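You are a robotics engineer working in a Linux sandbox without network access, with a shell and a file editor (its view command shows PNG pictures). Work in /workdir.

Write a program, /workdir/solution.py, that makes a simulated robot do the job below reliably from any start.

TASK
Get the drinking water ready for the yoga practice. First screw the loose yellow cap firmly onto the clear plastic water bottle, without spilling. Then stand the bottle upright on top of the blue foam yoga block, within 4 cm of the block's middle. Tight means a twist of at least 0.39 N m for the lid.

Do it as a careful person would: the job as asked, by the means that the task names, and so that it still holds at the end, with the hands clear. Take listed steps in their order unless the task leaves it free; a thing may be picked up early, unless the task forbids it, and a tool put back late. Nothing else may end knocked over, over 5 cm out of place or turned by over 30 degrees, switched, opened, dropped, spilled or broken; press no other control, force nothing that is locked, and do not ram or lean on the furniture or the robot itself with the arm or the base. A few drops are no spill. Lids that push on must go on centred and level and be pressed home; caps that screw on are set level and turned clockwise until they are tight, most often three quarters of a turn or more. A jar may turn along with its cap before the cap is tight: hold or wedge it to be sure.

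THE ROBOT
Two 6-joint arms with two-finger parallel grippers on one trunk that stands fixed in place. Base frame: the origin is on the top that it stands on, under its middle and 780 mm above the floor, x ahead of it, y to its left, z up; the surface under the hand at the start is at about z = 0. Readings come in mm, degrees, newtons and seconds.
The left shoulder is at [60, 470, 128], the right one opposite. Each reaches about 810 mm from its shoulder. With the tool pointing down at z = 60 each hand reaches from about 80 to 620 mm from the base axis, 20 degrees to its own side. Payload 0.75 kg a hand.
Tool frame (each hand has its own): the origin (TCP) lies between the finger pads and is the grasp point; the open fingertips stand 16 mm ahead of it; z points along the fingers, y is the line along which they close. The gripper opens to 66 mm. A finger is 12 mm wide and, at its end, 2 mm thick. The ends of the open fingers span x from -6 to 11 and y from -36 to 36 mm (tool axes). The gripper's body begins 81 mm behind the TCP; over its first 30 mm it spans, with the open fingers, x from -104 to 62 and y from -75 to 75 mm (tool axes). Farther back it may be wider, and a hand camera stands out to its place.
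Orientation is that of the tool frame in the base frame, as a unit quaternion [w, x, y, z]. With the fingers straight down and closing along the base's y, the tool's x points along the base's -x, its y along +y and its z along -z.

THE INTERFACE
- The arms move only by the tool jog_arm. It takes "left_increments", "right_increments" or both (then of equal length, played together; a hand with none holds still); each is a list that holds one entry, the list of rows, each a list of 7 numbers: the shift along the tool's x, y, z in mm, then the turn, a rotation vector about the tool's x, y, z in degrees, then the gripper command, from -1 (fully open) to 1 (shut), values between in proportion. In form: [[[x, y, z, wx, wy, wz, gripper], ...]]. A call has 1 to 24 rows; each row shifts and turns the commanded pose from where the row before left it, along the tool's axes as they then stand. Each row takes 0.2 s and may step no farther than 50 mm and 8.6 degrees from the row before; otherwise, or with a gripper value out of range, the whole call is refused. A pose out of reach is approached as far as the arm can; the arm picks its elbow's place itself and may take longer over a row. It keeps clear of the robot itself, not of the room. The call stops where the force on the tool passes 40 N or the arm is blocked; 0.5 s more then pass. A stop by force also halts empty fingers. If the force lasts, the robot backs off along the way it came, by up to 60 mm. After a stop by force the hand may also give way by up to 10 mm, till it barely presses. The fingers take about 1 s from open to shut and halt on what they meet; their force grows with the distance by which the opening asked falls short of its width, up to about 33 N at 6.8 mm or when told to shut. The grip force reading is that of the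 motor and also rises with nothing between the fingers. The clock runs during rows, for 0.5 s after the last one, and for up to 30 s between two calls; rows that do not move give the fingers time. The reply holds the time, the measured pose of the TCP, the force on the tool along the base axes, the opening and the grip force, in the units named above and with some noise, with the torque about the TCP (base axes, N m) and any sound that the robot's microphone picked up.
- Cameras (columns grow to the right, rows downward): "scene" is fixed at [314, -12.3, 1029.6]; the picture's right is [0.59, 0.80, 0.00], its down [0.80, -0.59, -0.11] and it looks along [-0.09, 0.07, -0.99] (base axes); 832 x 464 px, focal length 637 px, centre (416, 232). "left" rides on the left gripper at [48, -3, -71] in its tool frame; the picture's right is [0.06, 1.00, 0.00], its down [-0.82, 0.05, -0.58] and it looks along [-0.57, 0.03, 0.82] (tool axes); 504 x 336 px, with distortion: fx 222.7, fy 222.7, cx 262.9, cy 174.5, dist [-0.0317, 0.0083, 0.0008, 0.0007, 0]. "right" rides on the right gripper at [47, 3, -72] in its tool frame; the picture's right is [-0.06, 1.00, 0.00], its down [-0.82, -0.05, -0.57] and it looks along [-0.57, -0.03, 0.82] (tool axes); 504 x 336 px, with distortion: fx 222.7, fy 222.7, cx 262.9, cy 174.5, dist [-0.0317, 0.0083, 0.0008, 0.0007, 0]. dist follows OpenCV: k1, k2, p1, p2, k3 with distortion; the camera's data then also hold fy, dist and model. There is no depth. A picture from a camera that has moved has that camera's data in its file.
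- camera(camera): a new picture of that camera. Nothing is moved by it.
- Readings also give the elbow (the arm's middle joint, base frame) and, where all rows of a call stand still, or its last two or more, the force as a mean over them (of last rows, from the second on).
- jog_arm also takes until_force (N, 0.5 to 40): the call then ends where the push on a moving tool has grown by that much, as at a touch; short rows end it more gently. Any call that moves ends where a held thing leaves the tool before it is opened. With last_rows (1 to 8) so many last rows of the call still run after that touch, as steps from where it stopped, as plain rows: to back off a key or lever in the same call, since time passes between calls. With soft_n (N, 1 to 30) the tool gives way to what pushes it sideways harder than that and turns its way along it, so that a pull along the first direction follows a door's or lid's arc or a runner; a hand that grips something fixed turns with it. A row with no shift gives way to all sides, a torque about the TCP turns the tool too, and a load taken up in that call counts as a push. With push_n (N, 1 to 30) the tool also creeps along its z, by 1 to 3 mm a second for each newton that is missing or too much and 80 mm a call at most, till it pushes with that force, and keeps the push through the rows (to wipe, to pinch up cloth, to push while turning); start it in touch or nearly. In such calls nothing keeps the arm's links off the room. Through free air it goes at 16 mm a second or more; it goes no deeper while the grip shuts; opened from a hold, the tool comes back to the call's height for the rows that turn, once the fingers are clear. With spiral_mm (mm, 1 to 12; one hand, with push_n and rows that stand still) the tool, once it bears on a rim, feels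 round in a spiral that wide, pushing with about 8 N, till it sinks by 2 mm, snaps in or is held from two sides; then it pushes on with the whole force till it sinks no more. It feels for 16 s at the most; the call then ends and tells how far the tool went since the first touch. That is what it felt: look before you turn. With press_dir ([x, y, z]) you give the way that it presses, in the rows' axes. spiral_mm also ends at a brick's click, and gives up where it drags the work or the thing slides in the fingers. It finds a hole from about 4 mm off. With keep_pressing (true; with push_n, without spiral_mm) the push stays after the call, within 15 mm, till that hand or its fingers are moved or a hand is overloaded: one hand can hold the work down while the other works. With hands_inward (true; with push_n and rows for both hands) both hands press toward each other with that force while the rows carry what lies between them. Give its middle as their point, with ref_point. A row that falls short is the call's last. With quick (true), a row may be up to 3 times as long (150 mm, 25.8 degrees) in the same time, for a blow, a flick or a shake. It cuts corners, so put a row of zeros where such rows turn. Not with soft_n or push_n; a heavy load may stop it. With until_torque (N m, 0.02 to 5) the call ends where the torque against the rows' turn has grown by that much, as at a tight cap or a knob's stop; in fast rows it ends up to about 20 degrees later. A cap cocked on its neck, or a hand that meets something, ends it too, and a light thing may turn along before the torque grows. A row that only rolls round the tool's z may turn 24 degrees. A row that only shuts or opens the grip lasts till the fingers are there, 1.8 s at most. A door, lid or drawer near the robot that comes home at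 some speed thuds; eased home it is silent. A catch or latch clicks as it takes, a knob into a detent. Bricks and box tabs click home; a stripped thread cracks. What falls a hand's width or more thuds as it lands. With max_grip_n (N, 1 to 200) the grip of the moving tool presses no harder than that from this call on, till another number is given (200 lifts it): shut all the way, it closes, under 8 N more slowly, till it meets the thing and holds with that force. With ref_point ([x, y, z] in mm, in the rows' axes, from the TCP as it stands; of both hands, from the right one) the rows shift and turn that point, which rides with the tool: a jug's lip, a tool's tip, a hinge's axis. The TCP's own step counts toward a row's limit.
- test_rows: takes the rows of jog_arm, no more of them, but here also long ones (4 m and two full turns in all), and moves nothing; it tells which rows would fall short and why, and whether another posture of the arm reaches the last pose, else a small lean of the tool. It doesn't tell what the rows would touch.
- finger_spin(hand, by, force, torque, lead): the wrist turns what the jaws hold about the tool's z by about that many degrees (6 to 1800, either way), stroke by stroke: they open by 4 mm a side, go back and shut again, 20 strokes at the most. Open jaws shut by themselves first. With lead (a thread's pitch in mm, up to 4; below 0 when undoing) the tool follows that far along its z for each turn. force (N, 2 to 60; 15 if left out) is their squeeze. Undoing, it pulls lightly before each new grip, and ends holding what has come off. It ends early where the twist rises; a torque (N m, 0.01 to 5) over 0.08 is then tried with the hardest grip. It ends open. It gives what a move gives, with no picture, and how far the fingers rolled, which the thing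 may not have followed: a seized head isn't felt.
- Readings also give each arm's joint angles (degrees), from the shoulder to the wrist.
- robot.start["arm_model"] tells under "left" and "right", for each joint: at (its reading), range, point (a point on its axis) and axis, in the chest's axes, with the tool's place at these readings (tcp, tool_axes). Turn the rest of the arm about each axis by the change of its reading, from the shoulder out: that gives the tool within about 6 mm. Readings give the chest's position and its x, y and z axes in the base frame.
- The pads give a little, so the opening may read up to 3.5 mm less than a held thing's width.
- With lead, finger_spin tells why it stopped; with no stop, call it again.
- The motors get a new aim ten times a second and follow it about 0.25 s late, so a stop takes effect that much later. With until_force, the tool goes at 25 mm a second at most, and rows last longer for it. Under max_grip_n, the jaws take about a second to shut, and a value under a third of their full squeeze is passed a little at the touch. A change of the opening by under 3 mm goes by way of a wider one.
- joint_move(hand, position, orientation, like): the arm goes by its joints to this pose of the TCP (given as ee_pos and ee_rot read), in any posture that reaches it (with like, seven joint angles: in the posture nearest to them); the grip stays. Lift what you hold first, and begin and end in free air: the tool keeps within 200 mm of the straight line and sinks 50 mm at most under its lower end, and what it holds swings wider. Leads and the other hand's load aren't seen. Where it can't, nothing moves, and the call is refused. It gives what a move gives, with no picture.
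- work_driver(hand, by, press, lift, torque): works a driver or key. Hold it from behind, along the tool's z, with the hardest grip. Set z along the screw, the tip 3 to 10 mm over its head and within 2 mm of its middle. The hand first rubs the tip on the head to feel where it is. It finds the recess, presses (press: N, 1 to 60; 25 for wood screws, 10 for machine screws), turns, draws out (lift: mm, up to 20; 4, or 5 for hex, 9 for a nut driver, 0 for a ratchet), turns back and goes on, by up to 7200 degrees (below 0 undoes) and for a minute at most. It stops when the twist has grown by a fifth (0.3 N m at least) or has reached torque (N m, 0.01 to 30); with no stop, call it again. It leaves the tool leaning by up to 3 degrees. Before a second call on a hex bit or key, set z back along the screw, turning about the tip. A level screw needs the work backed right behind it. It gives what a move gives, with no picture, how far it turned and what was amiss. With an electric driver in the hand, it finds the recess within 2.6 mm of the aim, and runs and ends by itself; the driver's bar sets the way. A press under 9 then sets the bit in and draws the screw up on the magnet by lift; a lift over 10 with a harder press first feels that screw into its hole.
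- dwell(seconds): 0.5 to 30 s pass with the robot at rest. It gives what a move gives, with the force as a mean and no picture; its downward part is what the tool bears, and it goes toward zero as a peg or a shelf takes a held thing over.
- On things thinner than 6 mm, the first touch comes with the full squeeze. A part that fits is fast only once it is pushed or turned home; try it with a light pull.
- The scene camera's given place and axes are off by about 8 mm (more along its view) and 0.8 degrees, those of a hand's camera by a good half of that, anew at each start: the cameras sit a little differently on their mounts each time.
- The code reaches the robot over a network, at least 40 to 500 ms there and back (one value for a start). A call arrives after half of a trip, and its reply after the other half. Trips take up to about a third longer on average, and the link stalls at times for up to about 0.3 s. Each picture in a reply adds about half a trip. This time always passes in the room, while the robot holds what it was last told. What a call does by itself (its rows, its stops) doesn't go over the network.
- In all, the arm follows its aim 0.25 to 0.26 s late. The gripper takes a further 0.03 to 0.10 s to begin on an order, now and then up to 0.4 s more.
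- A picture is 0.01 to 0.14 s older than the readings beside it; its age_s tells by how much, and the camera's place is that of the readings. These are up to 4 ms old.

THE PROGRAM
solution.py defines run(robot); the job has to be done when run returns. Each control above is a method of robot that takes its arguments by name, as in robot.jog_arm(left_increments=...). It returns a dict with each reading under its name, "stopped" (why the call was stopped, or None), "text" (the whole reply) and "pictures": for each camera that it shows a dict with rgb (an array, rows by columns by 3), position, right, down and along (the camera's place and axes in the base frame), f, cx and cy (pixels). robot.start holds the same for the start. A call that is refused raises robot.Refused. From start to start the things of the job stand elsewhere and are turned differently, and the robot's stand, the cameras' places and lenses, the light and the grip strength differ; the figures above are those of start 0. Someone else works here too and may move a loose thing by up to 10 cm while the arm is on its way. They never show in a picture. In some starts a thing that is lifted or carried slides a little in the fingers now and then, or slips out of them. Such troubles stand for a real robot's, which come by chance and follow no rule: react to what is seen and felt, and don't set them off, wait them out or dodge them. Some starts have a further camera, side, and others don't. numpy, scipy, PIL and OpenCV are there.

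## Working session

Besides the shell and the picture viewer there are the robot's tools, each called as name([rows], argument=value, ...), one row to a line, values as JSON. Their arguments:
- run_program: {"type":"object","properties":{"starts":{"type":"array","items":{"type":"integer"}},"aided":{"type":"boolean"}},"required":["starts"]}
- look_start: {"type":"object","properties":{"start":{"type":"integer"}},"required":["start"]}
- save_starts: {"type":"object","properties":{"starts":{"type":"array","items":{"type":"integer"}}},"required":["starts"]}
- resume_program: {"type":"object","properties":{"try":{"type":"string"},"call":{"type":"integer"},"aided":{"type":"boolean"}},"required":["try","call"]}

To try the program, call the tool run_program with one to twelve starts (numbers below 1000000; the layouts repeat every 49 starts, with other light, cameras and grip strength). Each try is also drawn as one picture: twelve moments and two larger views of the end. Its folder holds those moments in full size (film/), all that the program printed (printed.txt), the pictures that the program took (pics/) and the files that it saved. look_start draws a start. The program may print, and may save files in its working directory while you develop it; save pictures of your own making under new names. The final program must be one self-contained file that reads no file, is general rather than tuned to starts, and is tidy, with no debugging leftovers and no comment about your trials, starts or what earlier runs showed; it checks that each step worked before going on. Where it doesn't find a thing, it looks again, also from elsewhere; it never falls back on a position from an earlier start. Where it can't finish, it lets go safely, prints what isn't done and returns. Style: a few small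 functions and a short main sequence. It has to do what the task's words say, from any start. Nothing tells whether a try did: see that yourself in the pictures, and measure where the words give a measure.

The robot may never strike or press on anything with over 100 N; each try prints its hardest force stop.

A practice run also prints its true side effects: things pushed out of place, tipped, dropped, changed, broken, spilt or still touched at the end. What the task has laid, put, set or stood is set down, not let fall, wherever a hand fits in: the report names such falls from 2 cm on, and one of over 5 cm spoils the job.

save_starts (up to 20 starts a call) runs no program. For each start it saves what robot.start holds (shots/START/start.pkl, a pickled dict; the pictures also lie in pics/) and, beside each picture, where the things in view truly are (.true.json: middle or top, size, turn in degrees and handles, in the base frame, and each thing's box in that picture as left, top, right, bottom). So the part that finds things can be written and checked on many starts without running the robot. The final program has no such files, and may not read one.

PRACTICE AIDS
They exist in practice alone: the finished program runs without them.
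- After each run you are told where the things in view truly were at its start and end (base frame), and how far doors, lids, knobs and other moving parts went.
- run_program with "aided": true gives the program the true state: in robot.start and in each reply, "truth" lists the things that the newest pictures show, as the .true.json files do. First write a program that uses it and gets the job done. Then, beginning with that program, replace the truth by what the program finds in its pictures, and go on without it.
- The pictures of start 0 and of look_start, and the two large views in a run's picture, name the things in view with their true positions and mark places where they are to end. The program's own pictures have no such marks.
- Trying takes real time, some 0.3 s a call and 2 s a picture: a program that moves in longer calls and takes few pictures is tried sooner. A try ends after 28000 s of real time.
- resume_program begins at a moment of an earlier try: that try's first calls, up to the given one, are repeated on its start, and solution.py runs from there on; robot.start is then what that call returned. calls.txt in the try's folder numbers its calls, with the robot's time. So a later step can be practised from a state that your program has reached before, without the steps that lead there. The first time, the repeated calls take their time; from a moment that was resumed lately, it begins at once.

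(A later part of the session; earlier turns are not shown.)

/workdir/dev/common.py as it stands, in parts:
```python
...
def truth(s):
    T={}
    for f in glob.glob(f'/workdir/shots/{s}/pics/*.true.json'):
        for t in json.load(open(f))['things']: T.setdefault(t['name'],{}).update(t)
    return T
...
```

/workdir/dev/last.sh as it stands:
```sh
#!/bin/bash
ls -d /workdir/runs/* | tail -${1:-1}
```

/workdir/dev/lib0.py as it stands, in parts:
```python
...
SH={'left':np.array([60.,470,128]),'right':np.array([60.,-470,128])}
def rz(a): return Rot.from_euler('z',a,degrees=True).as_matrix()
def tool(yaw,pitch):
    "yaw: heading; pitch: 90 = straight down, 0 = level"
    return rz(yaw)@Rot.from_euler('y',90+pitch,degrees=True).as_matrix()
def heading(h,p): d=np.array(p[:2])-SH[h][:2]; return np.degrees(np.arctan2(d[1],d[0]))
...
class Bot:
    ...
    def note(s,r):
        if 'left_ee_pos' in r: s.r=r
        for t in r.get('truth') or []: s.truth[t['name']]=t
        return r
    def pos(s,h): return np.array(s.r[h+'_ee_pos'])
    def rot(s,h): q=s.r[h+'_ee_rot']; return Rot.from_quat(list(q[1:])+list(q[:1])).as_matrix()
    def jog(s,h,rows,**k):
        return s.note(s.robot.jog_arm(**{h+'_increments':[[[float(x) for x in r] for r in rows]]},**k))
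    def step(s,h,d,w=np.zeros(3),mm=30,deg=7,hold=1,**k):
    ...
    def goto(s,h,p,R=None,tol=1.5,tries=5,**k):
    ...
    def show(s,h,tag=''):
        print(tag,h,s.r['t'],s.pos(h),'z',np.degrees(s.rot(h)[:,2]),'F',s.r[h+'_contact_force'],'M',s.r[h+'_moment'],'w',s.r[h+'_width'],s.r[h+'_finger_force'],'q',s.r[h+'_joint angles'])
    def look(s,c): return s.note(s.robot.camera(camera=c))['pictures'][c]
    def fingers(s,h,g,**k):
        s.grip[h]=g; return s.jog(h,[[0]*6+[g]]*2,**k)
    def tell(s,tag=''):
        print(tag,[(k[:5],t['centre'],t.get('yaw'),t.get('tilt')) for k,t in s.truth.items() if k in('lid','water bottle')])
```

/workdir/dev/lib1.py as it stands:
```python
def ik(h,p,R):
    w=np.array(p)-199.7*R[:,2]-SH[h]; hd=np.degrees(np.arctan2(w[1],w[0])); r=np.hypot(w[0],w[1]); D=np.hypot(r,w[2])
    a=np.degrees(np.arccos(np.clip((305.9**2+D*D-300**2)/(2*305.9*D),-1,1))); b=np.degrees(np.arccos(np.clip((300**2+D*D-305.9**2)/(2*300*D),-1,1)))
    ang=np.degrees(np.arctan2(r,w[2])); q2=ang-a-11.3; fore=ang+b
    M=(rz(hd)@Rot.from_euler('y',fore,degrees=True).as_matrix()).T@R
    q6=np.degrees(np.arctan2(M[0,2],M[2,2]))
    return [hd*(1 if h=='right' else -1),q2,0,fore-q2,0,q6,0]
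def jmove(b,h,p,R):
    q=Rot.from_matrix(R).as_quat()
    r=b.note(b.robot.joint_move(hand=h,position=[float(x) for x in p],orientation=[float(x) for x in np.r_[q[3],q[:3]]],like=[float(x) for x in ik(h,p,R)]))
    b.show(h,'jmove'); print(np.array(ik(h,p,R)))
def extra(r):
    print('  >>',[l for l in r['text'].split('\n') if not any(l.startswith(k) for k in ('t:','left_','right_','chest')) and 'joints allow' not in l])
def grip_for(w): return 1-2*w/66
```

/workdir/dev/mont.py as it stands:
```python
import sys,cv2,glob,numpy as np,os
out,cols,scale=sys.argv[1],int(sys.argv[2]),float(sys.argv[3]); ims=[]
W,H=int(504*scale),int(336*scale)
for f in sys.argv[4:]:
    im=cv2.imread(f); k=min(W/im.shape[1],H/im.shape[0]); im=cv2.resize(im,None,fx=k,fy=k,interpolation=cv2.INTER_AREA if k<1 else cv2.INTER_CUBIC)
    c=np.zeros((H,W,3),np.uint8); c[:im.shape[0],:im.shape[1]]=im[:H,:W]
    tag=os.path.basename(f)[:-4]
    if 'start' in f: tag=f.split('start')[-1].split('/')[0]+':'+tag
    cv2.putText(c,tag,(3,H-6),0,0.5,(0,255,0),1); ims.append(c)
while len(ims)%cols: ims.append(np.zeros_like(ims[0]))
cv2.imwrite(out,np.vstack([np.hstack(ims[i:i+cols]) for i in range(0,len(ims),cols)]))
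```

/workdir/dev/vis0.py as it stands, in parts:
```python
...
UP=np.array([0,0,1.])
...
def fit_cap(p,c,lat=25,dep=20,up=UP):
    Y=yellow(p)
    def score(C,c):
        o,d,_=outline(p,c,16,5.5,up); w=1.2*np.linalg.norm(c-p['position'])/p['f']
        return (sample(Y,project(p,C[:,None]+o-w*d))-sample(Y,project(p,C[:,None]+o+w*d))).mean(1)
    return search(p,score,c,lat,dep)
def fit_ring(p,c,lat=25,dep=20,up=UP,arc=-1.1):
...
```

View /workdir/dev/m.png

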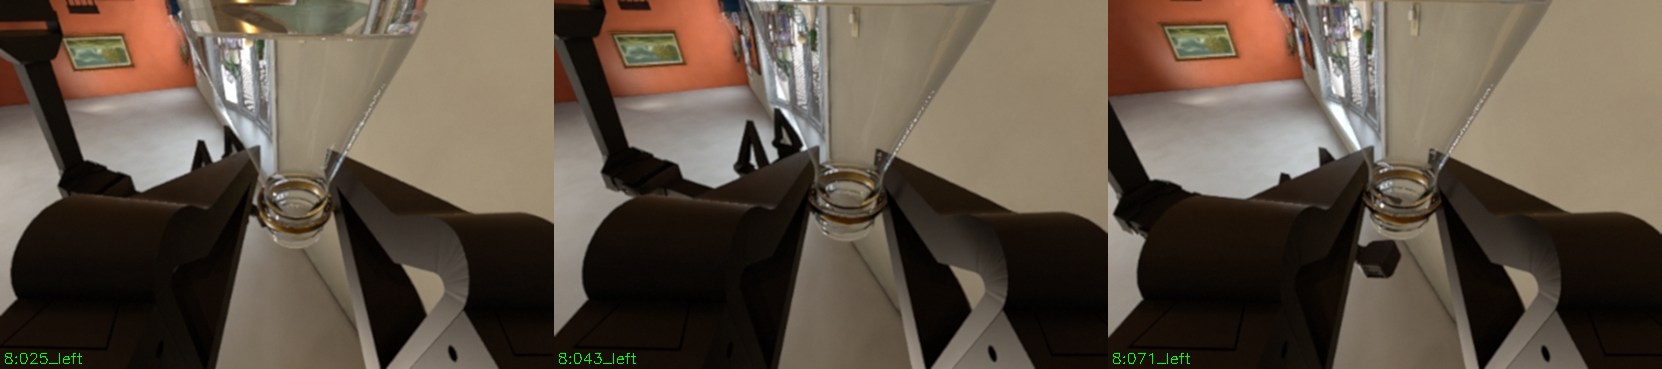

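```bash
cd /workdir; cat > dev/e4.py <<'E'
def on_plane(p,x,z): d=x-p['position']; return p['position']+d*(z-p['position'][2])/d[2]
def run(robot):
    b=Bot(robot); B=np.array(b.truth['water bottle']['centre']); C=np.array(b.truth['lid']['centre'])
    hd=heading('left',B); u=rz(hd)[:,0]
    b.goto('left',np.r_[SH['left'][:2],310]+u*300,tool(hd,90),tol=15)
    hd=heading('right',C); R=tool(hd-60,90); seen=[]
    for z in [170,50]:
        b.goto('right',[C[0],C[1],z],R); p=b.look('right'); x,s=fit_cap(p,C); x=on_plane(p,x,6.5); print('cap',x,s); seen.append(x)
    b.fingers('right',grip_for(50))
    b.goto('right',[x[0],x[1],28],R,mm=8); p=b.look('right'); x,s=fit_cap(p,x); x=on_plane(p,x,6.5); print('cap',x,s)
    extra(b.step('right',[x[0]-b.pos('right')[0],x[1]-b.pos('right')[1],-22],mm=2,hold=0,until_force=8)); b.show('right','touch')
    b.goto('right',[x[0],x[1],b.pos('right')[2]+2.5],R,tol=1)
    b.fingers('right',1); b.show('right'); b.look('right'); b.tell('cap gripped')
    b.step('right',[0,0,60],mm=15); b.look('right'); b.tell('cap lifted')
    b.goto('right',[250,-260,265],R,tol=10)
    hd=heading('left',B)
    jmove(b,'left',np.r_[B[:2],240]-110*u,tool(hd,0))
    ring=np.r_[B[:2],199]
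    for d in [110,60]:
        b.goto('left',np.r_[ring[:2],184]-d*u,tool(hd,0),tol=2); x,s=fit_ring(b.look('left'),ring,40); print('ring',x,s)
        n=np.cross(UP,u); ring=ring+n*((x-ring)@n)
    b.goto('left',np.r_[ring[:2],184],tool(hd,0),mm=10); x,s=fit_ring(b.look('left'),ring); print('ring',x,s)
    b.fingers('left',1); b.show('left')
    b.goto('left',np.r_[ring[:2],208],tool(hd,0),mm=6,tol=3); b.look('left'); b.tell('lifted')
    W=np.array([290,-120,b.pos('left')[2]]); hl=heading('left',W)
    b.goto('left',W,tool(hl,0),mm=10,tol=3); b.look('left'); b.tell('carried')
    extra(b.step('left',[0,0,-36],mm=3,hold=0,until_force=8)); b.show('left','down'); b.look('left'); b.tell()
    b.fingers('left',-1); b.look('left'); b.tell('released')
    p=b.pos('left'); b.goto('left',[p[0],p[1],160],tool(hl,0),mm=8); b.fingers('left',1); b.show('left'); b.look('left'); b.tell('held')
    B=np.array(b.truth['water bottle']['centre']); R=tool(heading('right',B)-60,90)
    for z in [300,260]:
        b.goto('right',[B[0],B[1],z],R); b.look('right'); b.tell('hover')
    b.look('left'); b.look('scene'); b.look('side')
E
cat dev/lib0.py dev/vis0.py dev/lib1.py dev/e4.py > solution.py
```

```text
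(no output)
```

run_program(starts=[8], aided=true)

```text
start 8: the program ran to its end; ended at 80 s after 58 calls; force stops 0; side effects: water bottle is still touched; water bottle/cap is still touched; picture: runs/009_start8/film.png
truly, at the start (base frame, mm): water bottle middle [269.0, -6.0, 107.0], turned -155.0 degrees; foam yoga block middle [177.0, 223.0, 38.0], turned 171.0 degrees; lid middle [280.0, -150.0, 7.0], turned -90.0 degrees
truly, at the end (base frame, mm): water bottle middle [300.0, -120.0, 107.0], turned -159.0 degrees; foam yoga block middle [177.0, 223.0, 38.0], turned 171.0 degrees; lid middle [302.0, -119.0, 247.0], turned -93.0 degrees; flaxseed eye pillow middle [276.0, -525.0, 12.0]

goto2 left 46.0 [263.8  -8.6 184.4] z [ 22.8 -52.6   0.2] F [-4.5, 9.7, 2.3] M [-0.24, -0.06, 0.1] w 66.0 0.0 q [67.2, 12.2, 0.0, 126.3, 1.1, -48.6, -0.7]
ring [268.3 -13.9 199.9] 0.21572549636903204
 left 48.9 [263.4  -9.4 184.4] z [ 22.6 -52.7   0.2] F [-3.8, 6.9, 2.1] M [-0.1, 0.04, 0.09] w 29.0 32.6 q [67.2, 12.3, 0.0, 126.2, 0.5, -48.6, -0.5]
goto3 left 53.6 [264.5  -8.  205.8] z [ 23.  -52.5  -0.5] F [1.1, -1.2, -13.2] M [0.38, 0.16, -0.05] w 23.2 33.1 q [67.2, 8.7, 0.0, 125.3, 1.4, -43.4, -1.2]
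lifted [('water', [272.0, -4.0, 121.0], -156.0, 3), ('lid', [253.0, -261.0, 258.0], -92.0, 1)]
goto3 left 60.0 [ 289.8 -121.7  207. ] z [ 20.6 -53.5   0.2] F [0.1, -0.6, -1.1] M [-0.33, -0.16, -0.04] w 22.7 33.1 q [68.7, 26.0, 0.0, 97.5, -0.5, -33.6, 0.7]
carried [('water', [298.0, -118.0, 121.0], -160.0, 3), ('lid', [253.0, -261.0, 259.0], -92.0, 1)]
STOP stopped in row 11 (left hand): the force on the tool changed by as much as was asked; the commanded pose now lies on the row's line, as far along as the tool got
  >> ['head pan, tilt: [32.8, 54.5]', "stopped in row 11 (left hand): the force on the tool changed by as much as was asked; the commanded pose now lies on the row's line, as far along as the tool got"]
down left 63.2 [ 290.3 -122.3  193.5] z [ 20.6 -53.4   1.2] F [-0.9, 1.5, -2.2] M [-0.4, -0.06, 0.03] w 22.7 32.7 q [68.6, 27.9, 0.0, 98.0, -0.5, -37.1, 0.7]
 [('water', [299.0, -118.0, 107.0], -159.0, 3), ('lid', [253.0, -261.0, 259.0], -92.0, 1)]
released [('water', [304.0, -119.0, 107.0], -159.0, 0), ('lid', [253.0, -261.0, 259.0], -92.0, 1)]
goto3 left 70.5 [ 290.3 -122.1  159.1] z [ 21.  -53.3  -0.2] F [2.2, -3.1, 5.3] M [0.43, 0.14, -0.05] w 66.0 0.0 q [68.9, 31.3, 0.0, 99.0, 0.6, -40.2, -0.6]
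 left 72.6 [ 291.1 -121.8  159.8] z [ 20.9 -53.4   0.2] F [-1.8, 4.0, 4.7] M [0.05, 0.02, 0.04] w 46.2 32.6 q [68.7, 31.3, 0.0, 99.0, 0.2, -40.5, -0.4]
held [('water', [300.0, -120.0, 107.0], -159.0, 2), ('lid', [253.0, -261.0, 259.0], -92.0, 1)]
goto1 right 75.1 [ 299.6 -121.   300.5] z [ -0.1   0.1 -57.3] F [-8.2, -15.0, -11.1] M [0.31, -0.07, 0.08] w 30.4 33.7 q [55.4, 16.1, 0.0, 54.3, 0.2, 109.6, 60.0]
hover [('water', [300.0, -120.0, 107.0], -159.0, 2), ('lid', [300.0, -119.0, 288.0], -93.0, 0)]
goto2 right 78.0 [ 300.9 -120.   259.5] z [ -0.   -0.2 -57.3] F [10.6, 15.3, 7.7] M [-0.2, 0.14, -0.01] w 30.4 33.1 q [55.5, 14.0, 0.0, 65.6, -0.1, 100.6, 59.8]
hover [('water', [300.0, -120.0, 107.0], -159.0, 2), ('lid', [302.0, -119.0, 247.0], -93.0, 1)]
```

```bash
cd /workdir; R=$(dev/last.sh); head -16 $R/printed.txt | cut -c1-170;  python3 dev/mont.py dev/m.png 3 1.2 $(ls $R/pics/*.png | tail -6)
```

```text
goto1 left 2.9 [181.3 192.8 306.9] z [  0.2   0.7 -57.3] F [6.1, -11.6, 8.0] M [0.36, 0.24, 0.01] w 66.0 0.1 q [66.6, -8.6, 0.0, 84.6, -0.4, 104.7, 0.4]
goto2 right 6.2 [ 280.2 -150.5  169.6] z [ -0.1   0.2 -57.3] F [8.2, 13.0, 2.0] M [-0.35, 0.06, -0.04] w 65.8 0.0 q [55.3, 6.3, 0.0, 93.4, 0.2, 80.2, 59.7]
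cap [ 274.1 -146.4    6.5] 0.3988134
goto2 right 9.9 [ 280.  -149.9   49.1] z [  0.2  -0.1 -57.3] F [0.8, -1.2, 3.8] M [-0.12, 0.15, -0.03] w 65.8 0.0 q [55.6, 14.3, 0.0, 106.9, -0.2, 58.8, 60.4]
cap [ 278.1 -151.5    6.5] 0.35140672
goto2 right 14.6 [ 278.4 -150.8   28. ] z [  0.1  -0.  -57.3] F [1.2, 1.3, 4.5] M [-0.12, 0.1, 0.04] w 49.8 0.1 q [55.6, 16.1, 0.0, 108.9, -0.1, 55.0, 60.1]
cap [ 279.1 -153.     6.5] 0.33211976
STOP stopped in row 9 (right hand): the force on the tool changed by as much as was asked; the commanded pose now lies on the row's line, as far along as the tool got
  >> ['head pan, tilt: [32.8, 54.5]', "stopped in row 9 (right hand): the force on the tool changed by as much as was asked; the commanded pose now lies on the row's line
touch right 18.0 [ 277.4 -152.6   17.9] z [ -0.1   0.  -57.3] F [-1.5, -1.7, -1.3] M [0.28, -0.3, 0.03] w 49.9 0.2 q [55.6, 17.1, 0.0, 109.8, 0.1, 53.2, 60.0]
goto4 right 23.7 [ 280.1 -151.5   19.9] z [  0.4   0.2 -57.3] F [7.8, 10.8, -2.6] M [-0.33, 0.09, -0.01] w 49.9 0.0 q [55.4, 17.0, 0.0, 109.4, -0.1, 53.4, 60.0]
 right 25.2 [ 279.2 -151.1   19.9] z [  0.1   0.5 -57.3] F [6.9, 11.5, -0.7] M [-0.33, 0.13, 0.06] w 30.4 32.8 q [55.4, 16.9, 0.0, 109.5, 0.2, 53.2, 59.7]
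cap gripped [('water', [269.0, -6.0, 107.0], -155.0, 0), ('lid', [280.0, -148.0, 7.0], -90.0, 0)]
cap lifted [('water', [269.0, -6.0, 107.0], -155.0, 0), ('lid', [279.0, -151.0, 63.0], -91.0, 0)]
goto1 right 30.3 [ 249.9 -259.8  266.6] z [ -0.1   0.2 -57.3] F [1.0, 2.3, -7.5] M [0.17, -0.29, -0.05] w 30.4 33.4 q [47.7, -14.1, 0.0, 97.8, 0.3, 96.1, 52.0]
jmove left 34.0 [226.9  92.5 228.5] z [ 23.3 -52.3  -1.8] F [6.4, -11.2, -1.8] M [0.41, 0.17, 0.0] w 66.0 0.0 q [66.3, -13.4, 0.0, 144.9, 0.5, -39.6, -0.4]
```

View /workdir/dev/m.png

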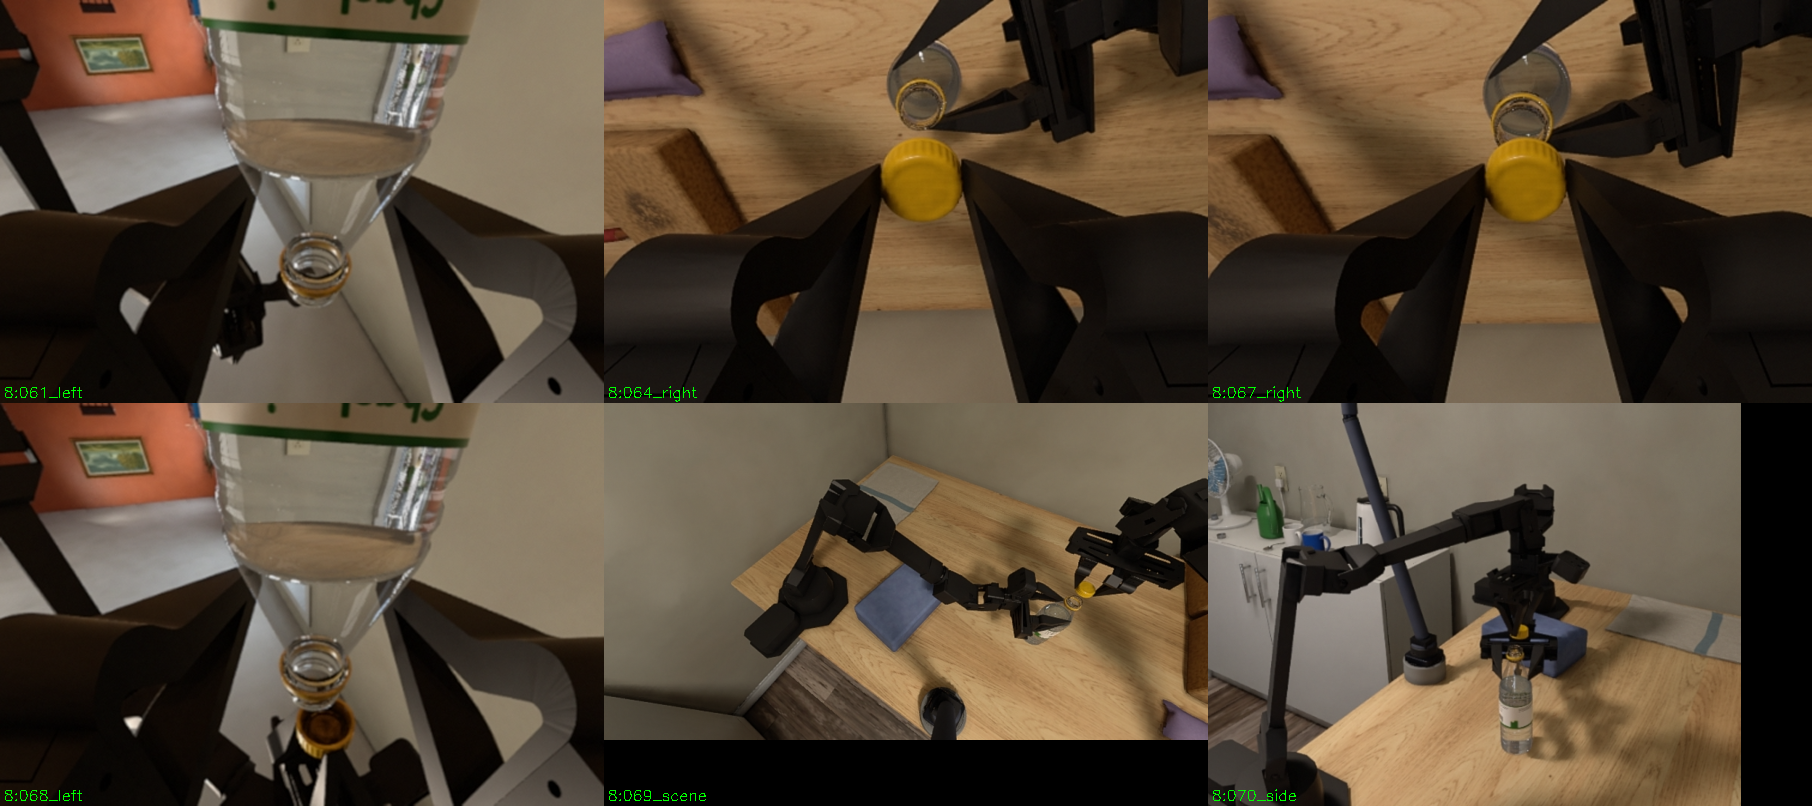

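```bash
cd /workdir; cat > dev/e5.py <<'E'
def run(robot):
    b=Bot(robot); b.grip={'left':1,'right':1}; R=b.rot('right'); p=b.pos('right'); R=tool(heading('right',p)-60,90)
    b.goto('right',[294.5,-122,238],R,mm=5,tol=1); b.look('right'); b.look('left'); b.tell('above')
    Z=[[0]*6+[1]]
    extra(b.jog('right',Z*5,push_n=8,spiral_mm=4)); b.show('right'); b.look('right'); b.look('left'); b.tell('pushed')
    for i in range(3):
        extra(b.note(robot.finger_spin(hand='right',by=720,force=25,torque=0.45,lead=3))); b.show('right'); b.show('left'); b.look('right'); b.look('left'); b.tell('spun')
E
cat dev/lib0.py dev/vis0.py dev/lib1.py dev/e5.py > solution.py
```

```text
(no output)
```

resume_program(try="runs/009_start8", call=58, aided=true)

```text
start 8: the program ran to its end; ended at 172 s after 15 calls; force stops 0; side effects: water bottle is still touched; picture: runs/010_start8/film.png
truly, at the start (base frame, mm): water bottle middle [269.0, -6.0, 107.0], turned -155.0 degrees; foam yoga block middle [177.0, 223.0, 38.0], turned 171.0 degrees; lid middle [280.0, -150.0, 7.0], turned -90.0 degrees
truly, at the end (base frame, mm): water bottle middle [299.0, -119.0, 107.0], turned -166.0 degrees; foam yoga block middle [177.0, 223.0, 38.0], turned 171.0 degrees; lid middle [294.0, -118.0, 211.0], turned 1.0 degrees; flaxseed eye pillow middle [276.0, -525.0, 12.0]
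goto1 right 79.6 [ 294.3 -121.8  238.1] z [  0.2  -0.  -57.3] F [10.6, 14.9, 6.8] M [-0.24, 0.2, 0.05] w 30.5 33.1 q [56.1, 12.1, 0.0, 72.4, -0.1, 95.5, 60.7]
above [('water', [300.0, -120.0, 107.0], -160.0, 3), ('lid', [295.0, -120.0, 225.0], -92.0, 1)]
  >> ['the right tool went since the first touch: [-0.2, -1.0, -6.4]', 'head pan, tilt: [32.8, 54.5]', 'stopped in row 5 (right hand): it sank and bears again, or is held from two sides; the commanded pose is now the measured one']
 right 83.5 [ 293.6 -123.3  227.2] z [  1.3   1.6 -57.3] F [-1.4, -2.1, -1.7] M [-0.08, -0.12, 0.03] w 30.5 32.7 q [56.2, 10.2, 0.0, 77.1, -0.2, 90.7, 60.7]
pushed [('water', [299.0, -120.0, 107.0], -160.0, 3), ('lid', [295.0, -121.0, 214.0], -92.0, 3)]
  >> ['head pan, tilt: [32.8, 54.5]', 'stopped: the force on the tool changed by as much as was asked; the commanded pose is now the measured one', 'fingers rolled: 231.0', 'strokes: 5']
 right 163.1 [ 289.3 -124.3  271.6] z [  0.6   1.7 -57.3] F [-7.0, -7.4, -9.1] M [0.3, -0.08, 0.02] w 65.7 0.1 q [56.2, 10.8, 0.0, 67.7, 0.4, 99.7, 175.3]
 left 163.1 [ 290.9 -122.1  161.4] z [ 20.7 -53.4   0.6] F [-0.8, 0.1, -2.0] M [-0.4, -0.17, -0.05] w 44.4 32.8 q [68.7, 31.3, 0.0, 98.9, -0.2, -40.8, 0.1]
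spun [('water', [299.0, -119.0, 107.0], -166.0, 3), ('lid', [294.0, -118.0, 211.0], 1.0, 3)]
  >> ['head pan, tilt: [32.8, 54.5]', 'fingers rolled: 0.0', 'strokes: 0', 'stopped: the jaws are shut, and hold nothing']
 right 167.9 [ 289.7 -123.9  271.9] z [  0.7   1.9 -57.3] F [3.5, 5.4, 4.2] M [-0.17, 0.19, 0.05] w 0.2 15.2 q [56.2, 10.8, 0.0, 67.7, 0.4, 99.5, 175.3]
 left 167.9 [ 291.  -122.1  161.4] z [ 20.7 -53.4   0.5] F [0.5, 0.4, -1.7] M [-0.34, -0.14, -0.04] w 44.4 33.0 q [68.7, 31.3, 0.0, 98.9, -0.2, -40.7, 0.1]
spun [('water', [299.0, -119.0, 107.0], -166.0, 3), ('lid', [294.0, -118.0, 211.0], 1.0, 3)]
  >> ['head pan, tilt: [32.8, 54.5]', 'fingers rolled: 0.0', 'strokes: 0', 'stopped: the jaws are shut, and hold nothing']
 right 170.8 [ 289.7 -124.   271.8] z [  0.8   1.8 -57.3] F [4.2, 4.7, 3.3] M [-0.11, 0.16, 0.05] w 0.2 15.6 q [56.2, 10.8, 0.0, 67.8, 0.4, 99.5, 175.3]
 left 170.8 [ 291.  -122.   161.5] z [ 20.8 -53.4   0.5] F [-0.3, 0.5, -1.6] M [-0.29, -0.09, -0.03] w 44.4 32.7 q [68.7, 31.3, 0.0, 98.9, -0.2, -40.6, 0.1]
spun [('water', [299.0, -119.0, 107.0], -166.0, 3), ('lid', [294.0, -118.0, 211.0], 1.0, 3)]
```

```bash
cd /workdir; R=$(dev/last.sh); head -8 $R/printed.txt | cut -c1-400;  python3 dev/mont.py dev/m.png 3 1.2 $(ls $R/pics/*.png | tail -10 | head -6)
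```

```text
goto1 right 79.6 [ 294.3 -121.8  238.1] z [  0.2  -0.  -57.3] F [10.6, 14.9, 6.8] M [-0.24, 0.2, 0.05] w 30.5 33.1 q [56.1, 12.1, 0.0, 72.4, -0.1, 95.5, 60.7]
above [('water', [300.0, -120.0, 107.0], -160.0, 3), ('lid', [295.0, -120.0, 225.0], -92.0, 1)]
  >> ['the right tool went since the first touch: [-0.2, -1.0, -6.4]', 'head pan, tilt: [32.8, 54.5]', 'stopped in row 5 (right hand): it sank and bears again, or is held from two sides; the commanded pose is now the measured one']
 right 83.5 [ 293.6 -123.3  227.2] z [  1.3   1.6 -57.3] F [-1.4, -2.1, -1.7] M [-0.08, -0.12, 0.03] w 30.5 32.7 q [56.2, 10.2, 0.0, 77.1, -0.2, 90.7, 60.7]
pushed [('water', [299.0, -120.0, 107.0], -160.0, 3), ('lid', [295.0, -121.0, 214.0], -92.0, 3)]
  >> ['head pan, tilt: [32.8, 54.5]', 'stopped: the force on the tool changed by as much as was asked; the commanded pose is now the measured one', 'fingers rolled: 231.0', 'strokes: 5']
 right 163.1 [ 289.3 -124.3  271.6] z [  0.6   1.7 -57.3] F [-7.0, -7.4, -9.1] M [0.3, -0.08, 0.02] w 65.7 0.1 q [56.2, 10.8, 0.0, 67.7, 0.4, 99.7, 175.3]
 left 163.1 [ 290.9 -122.1  161.4] z [ 20.7 -53.4   0.6] F [-0.8, 0.1, -2.0] M [-0.4, -0.17, -0.05] w 44.4 32.8 q [68.7, 31.3, 0.0, 98.9, -0.2, -40.8, 0.1]
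```

View /workdir/dev/m.png

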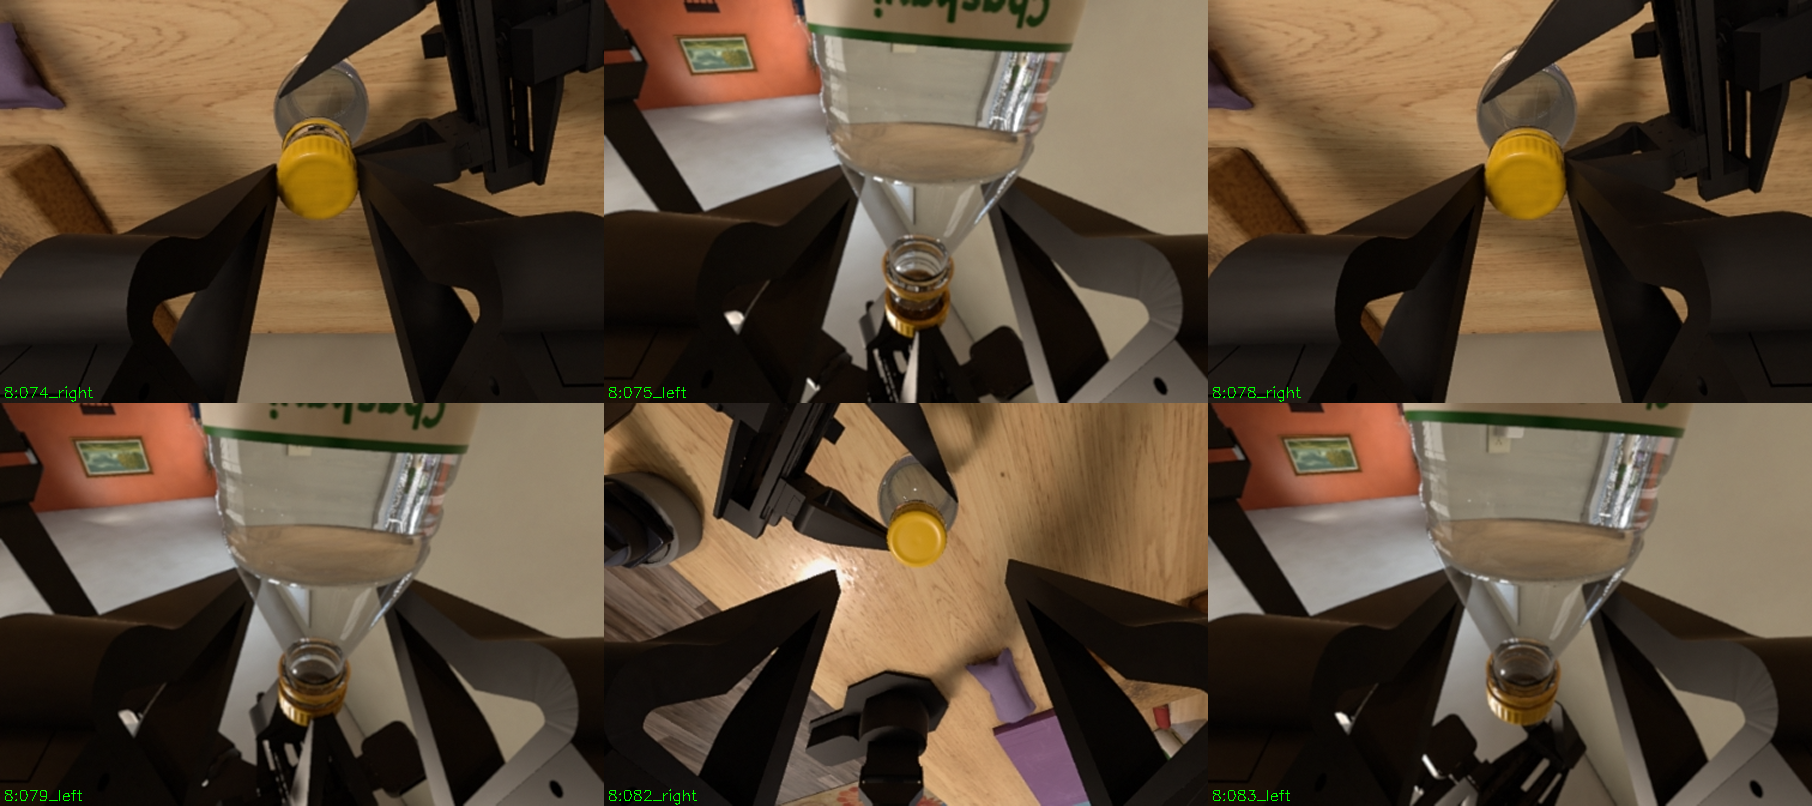

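```bash
cd /workdir; sed -n '56,70p' runs/010_start8/calls.txt; cat > dev/e6.py <<'E'
def line(b,tag,r):
    t=b.truth; print(tag,b.r['t'],b.pos('right'),'q7',b.r['right_joint angles'][6],'F',b.r['right_contact_force'],'Mz',b.r['right_moment'][2],'L',b.r['left_moment'][2],'w',b.r['right_width'],'|',t['lid']['centre'],t['lid']['yaw'],t['lid']['tilt'],t['water bottle']['yaw'],r['stopped'] or '')
def run(robot):
    b=Bot(robot); b.grip={'left':1,'right':1}
    b.look('right'); print(b.truth['lid'])
    for stroke in range(3):
        while b.r['right_joint angles'][6]<150:
            r=b.jog('right',[[0,0,0.1,0,0,12,1]]*2+[[0]*6+[1]]); b.look('right'); line(b,'turn',r)
            if abs(b.r['right_moment'][2])>.6: print(b.truth['lid']); return
        b.fingers('right',grip_for(46))
        r=b.jog('right',[[0,0,0,0,0,-24,grip_for(46)]]*10); line(b,'back',r)
        r=b.fingers('right',1); b.look('right'); line(b,'grip',r)
    print(b.truth['lid'])
E
cat dev/lib0.py dev/vis0.py dev/lib1.py dev/e6.py > solution.py
```

```text
56 76.8 s camera
57 77.1 s camera
58 77.5 s camera
59 79.6 s jog_arm
60 79.8 s camera
61 80.2 s camera
62 83.5 s jog_arm
63 83.8 s camera
64 84.1 s camera
65 163.1 s finger_spin
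66 163.3 s camera
67 163.7 s camera
68 167.9 s finger_spin
69 168.2 s camera
70 168.5 s camera
```

resume_program(try="runs/010_start8", call=62, aided=true)

```text
start 8: the program ran to its end; ended at 111 s after 29 calls; force stops 0; side effects: water bottle is still touched; water bottle/cap is still touched; picture: runs/011_start8/film.png
truly, at the start (base frame, mm): water bottle middle [269.0, -6.0, 107.0], turned -155.0 degrees; foam yoga block middle [177.0, 223.0, 38.0], turned 171.0 degrees; lid middle [280.0, -150.0, 7.0], turned -90.0 degrees
truly, at the end (base frame, mm): water bottle middle [299.0, -120.0, 108.0], turned -171.0 degrees; foam yoga block middle [177.0, 223.0, 38.0], turned 171.0 degrees; lid middle [292.0, -119.0, 211.0], turned -14.0 degrees; flaxseed eye pillow middle [276.0, -525.0, 12.0]
{'name': 'lid', 'centre': [295.0, -121.0, 214.0], 'size': [32.0, 32.0, 13.0], 'yaw': -92.0, 'tilt': 3, 'foot_top_z': [206.0, 221.0]}
turn 85.2 [ 293.4 -123.9  227.1] q7 84.2 F [0.6, 0.8, 0.9] Mz 0.02 L 0.03 w 30.9 | [295.0, -122.0, 214.0] -116.0 3 -160.0 
turn 86.9 [ 293.2 -124.5  226.6] q7 108.5 F [3.4, 3.3, 6.2] Mz 0.09 L 0.03 w 30.9 | [295.0, -121.0, 213.0] -140.0 3 -160.0 
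turn 88.7 [ 293.1 -124.5  226.5] q7 132.5 F [2.5, 1.9, 5.3] Mz 0.05 L -0.01 w 30.9 | [295.0, -121.0, 213.0] -164.0 3 -160.0 
turn 90.4 [ 292.5 -124.2  226.3] q7 156.4 F [0.3, -2.4, 1.0] Mz 0.08 L -0.01 w 30.9 | [295.0, -121.0, 213.0] 172.0 3 -160.0 
back 94.9 [ 293.9 -123.1  226.1] q7 -82.9 F [0.3, 0.5, -0.4] Mz -0.02 L -0.04 w 45.7 | [296.0, -121.0, 213.0] 172.0 3 -160.0 
grip 96.4 [ 293.8 -123.3  226.2] q7 -83.1 F [-1.4, -2.2, 0.0] Mz 0.01 L -0.03 w 30.2 | [296.0, -121.0, 213.0] 172.0 3 -160.0 
turn 98.1 [ 293.6 -123.6  225.9] q7 -59.7 F [-0.4, -0.1, 0.8] Mz 0.07 L -0.01 w 30.2 | [296.0, -121.0, 213.0] 148.0 3 -160.0 
turn 99.8 [ 292.9 -123.9  225.8] q7 -35.6 F [1.5, 2.5, 4.9] Mz 0.07 L -0.02 w 30.2 | [296.0, -121.0, 212.0] 124.0 4 -160.0 
turn 101.6 [ 292.4 -123.4  225.6] q7 -11.4 F [-1.4, -3.0, 0.2] Mz 0.09 L -0.04 w 30.2 | [296.0, -120.0, 212.0] 100.0 4 -160.0 
turn 103.3 [ 292.5 -122.7  225.1] q7 12.4 F [3.4, 4.1, 6.0] Mz 0.09 L -0.08 w 30.2 | [296.0, -120.0, 212.0] 76.0 3 -160.0 
turn 105.0 [ 292.4 -122.5  224.9] q7 36.0 F [-1.5, -1.2, 0.8] Mz 0.05 L 0.01 w 30.2 | [296.0, -120.0, 212.0] 53.0 3 -160.0 
turn 106.7 [ 292.2 -122.5  224.7] q7 60.7 F [2.2, 4.6, 3.3] Mz 0.07 L -0.07 w 30.2 | [296.0, -120.0, 211.0] 28.0 3 -160.0 
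turn 108.4 [ 291.  -121.4  224.4] q7 82.7 F [3.0, 6.0, 6.1] Mz 0.5 L -0.3 w 30.2 | [295.0, -120.0, 211.0] 6.0 4 -164.0 
turn 110.6 [ 288.3 -119.8  224.6] q7 105.9 F [-4.5, -4.3, 0.1] Mz 0.77 L -0.61 w 30.2 | [292.0, -119.0, 211.0] -14.0 4 -171.0 
{'name': 'lid', 'centre': [292.0, -119.0, 211.0], 'size': [32.0, 32.0, 13.0], 'yaw': -14.0, 'tilt': 4, 'foot_top_z': [203.0, 219.0]}
```

```bash
cd /workdir; R=$(dev/last.sh); cat $R/printed.txt | cut -c1-200 | head -12
```

```text
{'name': 'lid', 'centre': [295.0, -121.0, 214.0], 'size': [32.0, 32.0, 13.0], 'yaw': -92.0, 'tilt': 3, 'foot_top_z': [206.0, 221.0]}
turn 85.2 [ 293.4 -123.9  227.1] q7 84.2 F [0.6, 0.8, 0.9] Mz 0.02 L 0.03 w 30.9 | [295.0, -122.0, 214.0] -116.0 3 -160.0 
turn 86.9 [ 293.2 -124.5  226.6] q7 108.5 F [3.4, 3.3, 6.2] Mz 0.09 L 0.03 w 30.9 | [295.0, -121.0, 213.0] -140.0 3 -160.0 
turn 88.7 [ 293.1 -124.5  226.5] q7 132.5 F [2.5, 1.9, 5.3] Mz 0.05 L -0.01 w 30.9 | [295.0, -121.0, 213.0] -164.0 3 -160.0 
turn 90.4 [ 292.5 -124.2  226.3] q7 156.4 F [0.3, -2.4, 1.0] Mz 0.08 L -0.01 w 30.9 | [295.0, -121.0, 213.0] 172.0 3 -160.0 
back 94.9 [ 293.9 -123.1  226.1] q7 -82.9 F [0.3, 0.5, -0.4] Mz -0.02 L -0.04 w 45.7 | [296.0, -121.0, 213.0] 172.0 3 -160.0 
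grip 96.4 [ 293.8 -123.3  226.2] q7 -83.1 F [-1.4, -2.2, 0.0] Mz 0.01 L -0.03 w 30.2 | [296.0, -121.0, 213.0] 172.0 3 -160.0 
turn 98.1 [ 293.6 -123.6  225.9] q7 -59.7 F [-0.4, -0.1, 0.8] Mz 0.07 L -0.01 w 30.2 | [296.0, -121.0, 213.0] 148.0 3 -160.0 
turn 99.8 [ 292.9 -123.9  225.8] q7 -35.6 F [1.5, 2.5, 4.9] Mz 0.07 L -0.02 w 30.2 | [296.0, -121.0, 212.0] 124.0 4 -160.0 
turn 101.6 [ 292.4 -123.4  225.6] q7 -11.4 F [-1.4, -3.0, 0.2] Mz 0.09 L -0.04 w 30.2 | [296.0, -120.0, 212.0] 100.0 4 -160.0 
turn 103.3 [ 292.5 -122.7  225.1] q7 12.4 F [3.4, 4.1, 6.0] Mz 0.09 L -0.08 w 30.2 | [296.0, -120.0, 212.0] 76.0 3 -160.0 
turn 105.0 [ 292.4 -122.5  224.9] q7 36.0 F [-1.5, -1.2, 0.8] Mz 0.05 L 0.01 w 30.2 | [296.0, -120.0, 212.0] 53.0 3 -160.0 
```

```bash
cd /workdir; tail -8 runs/011_start8/calls.txt; cat > dev/e7.py <<'E'
def line(b,tag,r):
    t=b.truth; print(tag,b.pos('right'),'q7',b.r['right_joint angles'][6],'Mz',b.r['right_moment'][2],'L',b.r['left_moment'][2],'w',b.r['right_width'],b.r['left_width'],'|',t['lid']['centre'],t['lid']['yaw'],t['lid']['tilt'],t['water bottle']['yaw'],'rel',(t['lid']['yaw']-t['water bottle']['yaw'])%360,r['stopped'] or '',[r[k] for k in r if 'sound' in k or 'hear' in k])
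def run(robot):
    b=Bot(robot); b.grip={'left':1,'right':1}
    for i in range(20):
        r=b.jog('right',[[0,0,0,0,0,4,1]]+[[0]*6+[1]]); b.look('right'); line(b,'turn',r)
    extra(r)
    r=b.fingers('right',grip_for(46)); b.look('right'); line(b,'open',r)
E
cat dev/lib0.py dev/vis0.py dev/lib1.py dev/e7.py > solution.py
```

```text
84 105.0 s jog_arm
85 105.2 s camera
86 106.7 s jog_arm
87 106.9 s camera
88 108.4 s jog_arm
89 108.6 s camera
90 110.6 s jog_arm
91 110.8 s camera
```

resume_program(try="runs/011_start8", call=87, aided=true)

```text
start 8: the program ran to its end; ended at 139 s after 42 calls; force stops 0; side effects: water bottle is still touched; picture: runs/012_start8/film.png
truly, at the start (base frame, mm): water bottle middle [269.0, -6.0, 107.0], turned -155.0 degrees; foam yoga block middle [177.0, 223.0, 38.0], turned 171.0 degrees; lid middle [280.0, -150.0, 7.0], turned -90.0 degrees
truly, at the end (base frame, mm): water bottle middle [298.0, -122.0, 108.0], turned 161.0 degrees; foam yoga block middle [177.0, 223.0, 38.0], turned 171.0 degrees; lid middle [294.0, -118.0, 211.0], turned -42.0 degrees; flaxseed eye pillow middle [276.0, -525.0, 12.0]
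turn [ 292.8 -123.   224.6] q7 64.1 Mz 0.15 L -0.04 w 30.6 46.6 | [297.0, -121.0, 211.0] 25.0 3 -160.0 rel 185.0  []
turn [ 292.9 -123.1  224.5] q7 67.7 Mz 0.18 L -0.12 w 30.6 46.6 | [297.0, -121.0, 211.0] 21.0 3 -160.0 rel 181.0  []
turn [ 292.9 -123.1  224.4] q7 71.6 Mz 0.37 L -0.21 w 30.6 46.6 | [296.0, -121.0, 211.0] 17.0 3 -160.0 rel 177.0  []
turn [ 292.6 -123.2  224.4] q7 74.6 Mz 0.43 L -0.3 w 30.6 46.6 | [296.0, -121.0, 211.0] 14.0 3 -160.0 rel 174.0  []
turn [ 292.  -122.8  224.4] q7 79.1 Mz 0.37 L -0.24 w 30.6 45.9 | [296.0, -121.0, 211.0] 10.0 3 -161.0 rel 171.0  []
turn [ 290.9 -121.8  224.5] q7 83.0 Mz 0.43 L -0.25 w 30.6 45.5 | [294.0, -120.0, 211.0] 6.0 3 -165.0 rel 171.0  []
turn [ 290.4 -121.5  224.5] q7 86.9 Mz 0.53 L -0.37 w 30.6 44.5 | [294.0, -120.0, 211.0] 3.0 4 -166.0 rel 169.0  []
turn [ 289.9 -121.3  224.4] q7 90.6 Mz 0.64 L -0.5 w 30.6 44.4 | [294.0, -120.0, 211.0] 0.0 4 -167.0 rel 167.0  []
turn [ 289.8 -121.2  224.4] q7 94.1 Mz 0.66 L -0.52 w 30.6 44.5 | [293.0, -120.0, 211.0] -3.0 4 -168.0 rel 165.0  []
turn [ 289.2 -120.7  224.5] q7 98.1 Mz 0.74 L -0.58 w 30.6 44.0 | [293.0, -119.0, 211.0] -7.0 4 -170.0 rel 163.0  []
turn [ 288.9 -120.4  224.6] q7 101.7 Mz 0.76 L -0.59 w 30.6 44.1 | [292.0, -119.0, 211.0] -10.0 4 -171.0 rel 161.0  []
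turn [ 288.5 -119.9  224.6] q7 105.7 Mz 0.78 L -0.6 w 30.6 43.9 | [292.0, -119.0, 211.0] -13.0 4 -172.0 rel 159.0  []
turn [ 287.6 -118.9  224.8] q7 109.9 Mz 0.74 L -0.53 w 30.7 43.0 | [291.0, -118.0, 211.0] -17.0 4 -175.0 rel 158.0  []
turn [ 287.3 -118.7  224.8] q7 114.4 Mz 0.67 L -0.6 w 30.7 42.6 | [291.0, -118.0, 211.0] -21.0 4 -178.0 rel 157.0  []
turn [ 287.4 -118.8  224.7] q7 118.5 Mz 0.69 L -0.59 w 30.6 41.9 | [291.0, -118.0, 211.0] -24.0 4 179.0 rel 157.0  []
turn [ 287.4 -118.9  224.7] q7 122.7 Mz 0.62 L -0.49 w 30.6 41.4 | [291.0, -118.0, 211.0] -28.0 4 175.0 rel 157.0  []
turn [ 287.3 -118.9  224.7] q7 126.9 Mz 0.53 L -0.4 w 30.6 40.7 | [291.0, -118.0, 211.0] -33.0 4 170.0 rel 157.0  []
turn [ 287.4 -119.2  224.6] q7 131.0 Mz 0.42 L -0.43 w 30.7 40.1 | [291.0, -118.0, 211.0] -36.0 4 167.0 rel 157.0  []
turn [ 288.  -119.8  224.4] q7 134.3 Mz 0.69 L -0.58 w 30.7 40.0 | [291.0, -119.0, 211.0] -39.0 4 164.0 rel 157.0  []
turn [ 288.  -119.8  224.3] q7 138.2 Mz 0.67 L -0.49 w 30.6 39.9 | [291.0, -119.0, 211.0] -42.0 4 160.0 rel 158.0  []
  >> ['head pan, tilt: [32.8, 54.5]']
open [ 292.  -122.2  224.5] q7 140.7 Mz 0.04 L 0.0 w 46.4 39.8 | [294.0, -118.0, 211.0] -42.0 3 161.0 rel 157.0  []
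```

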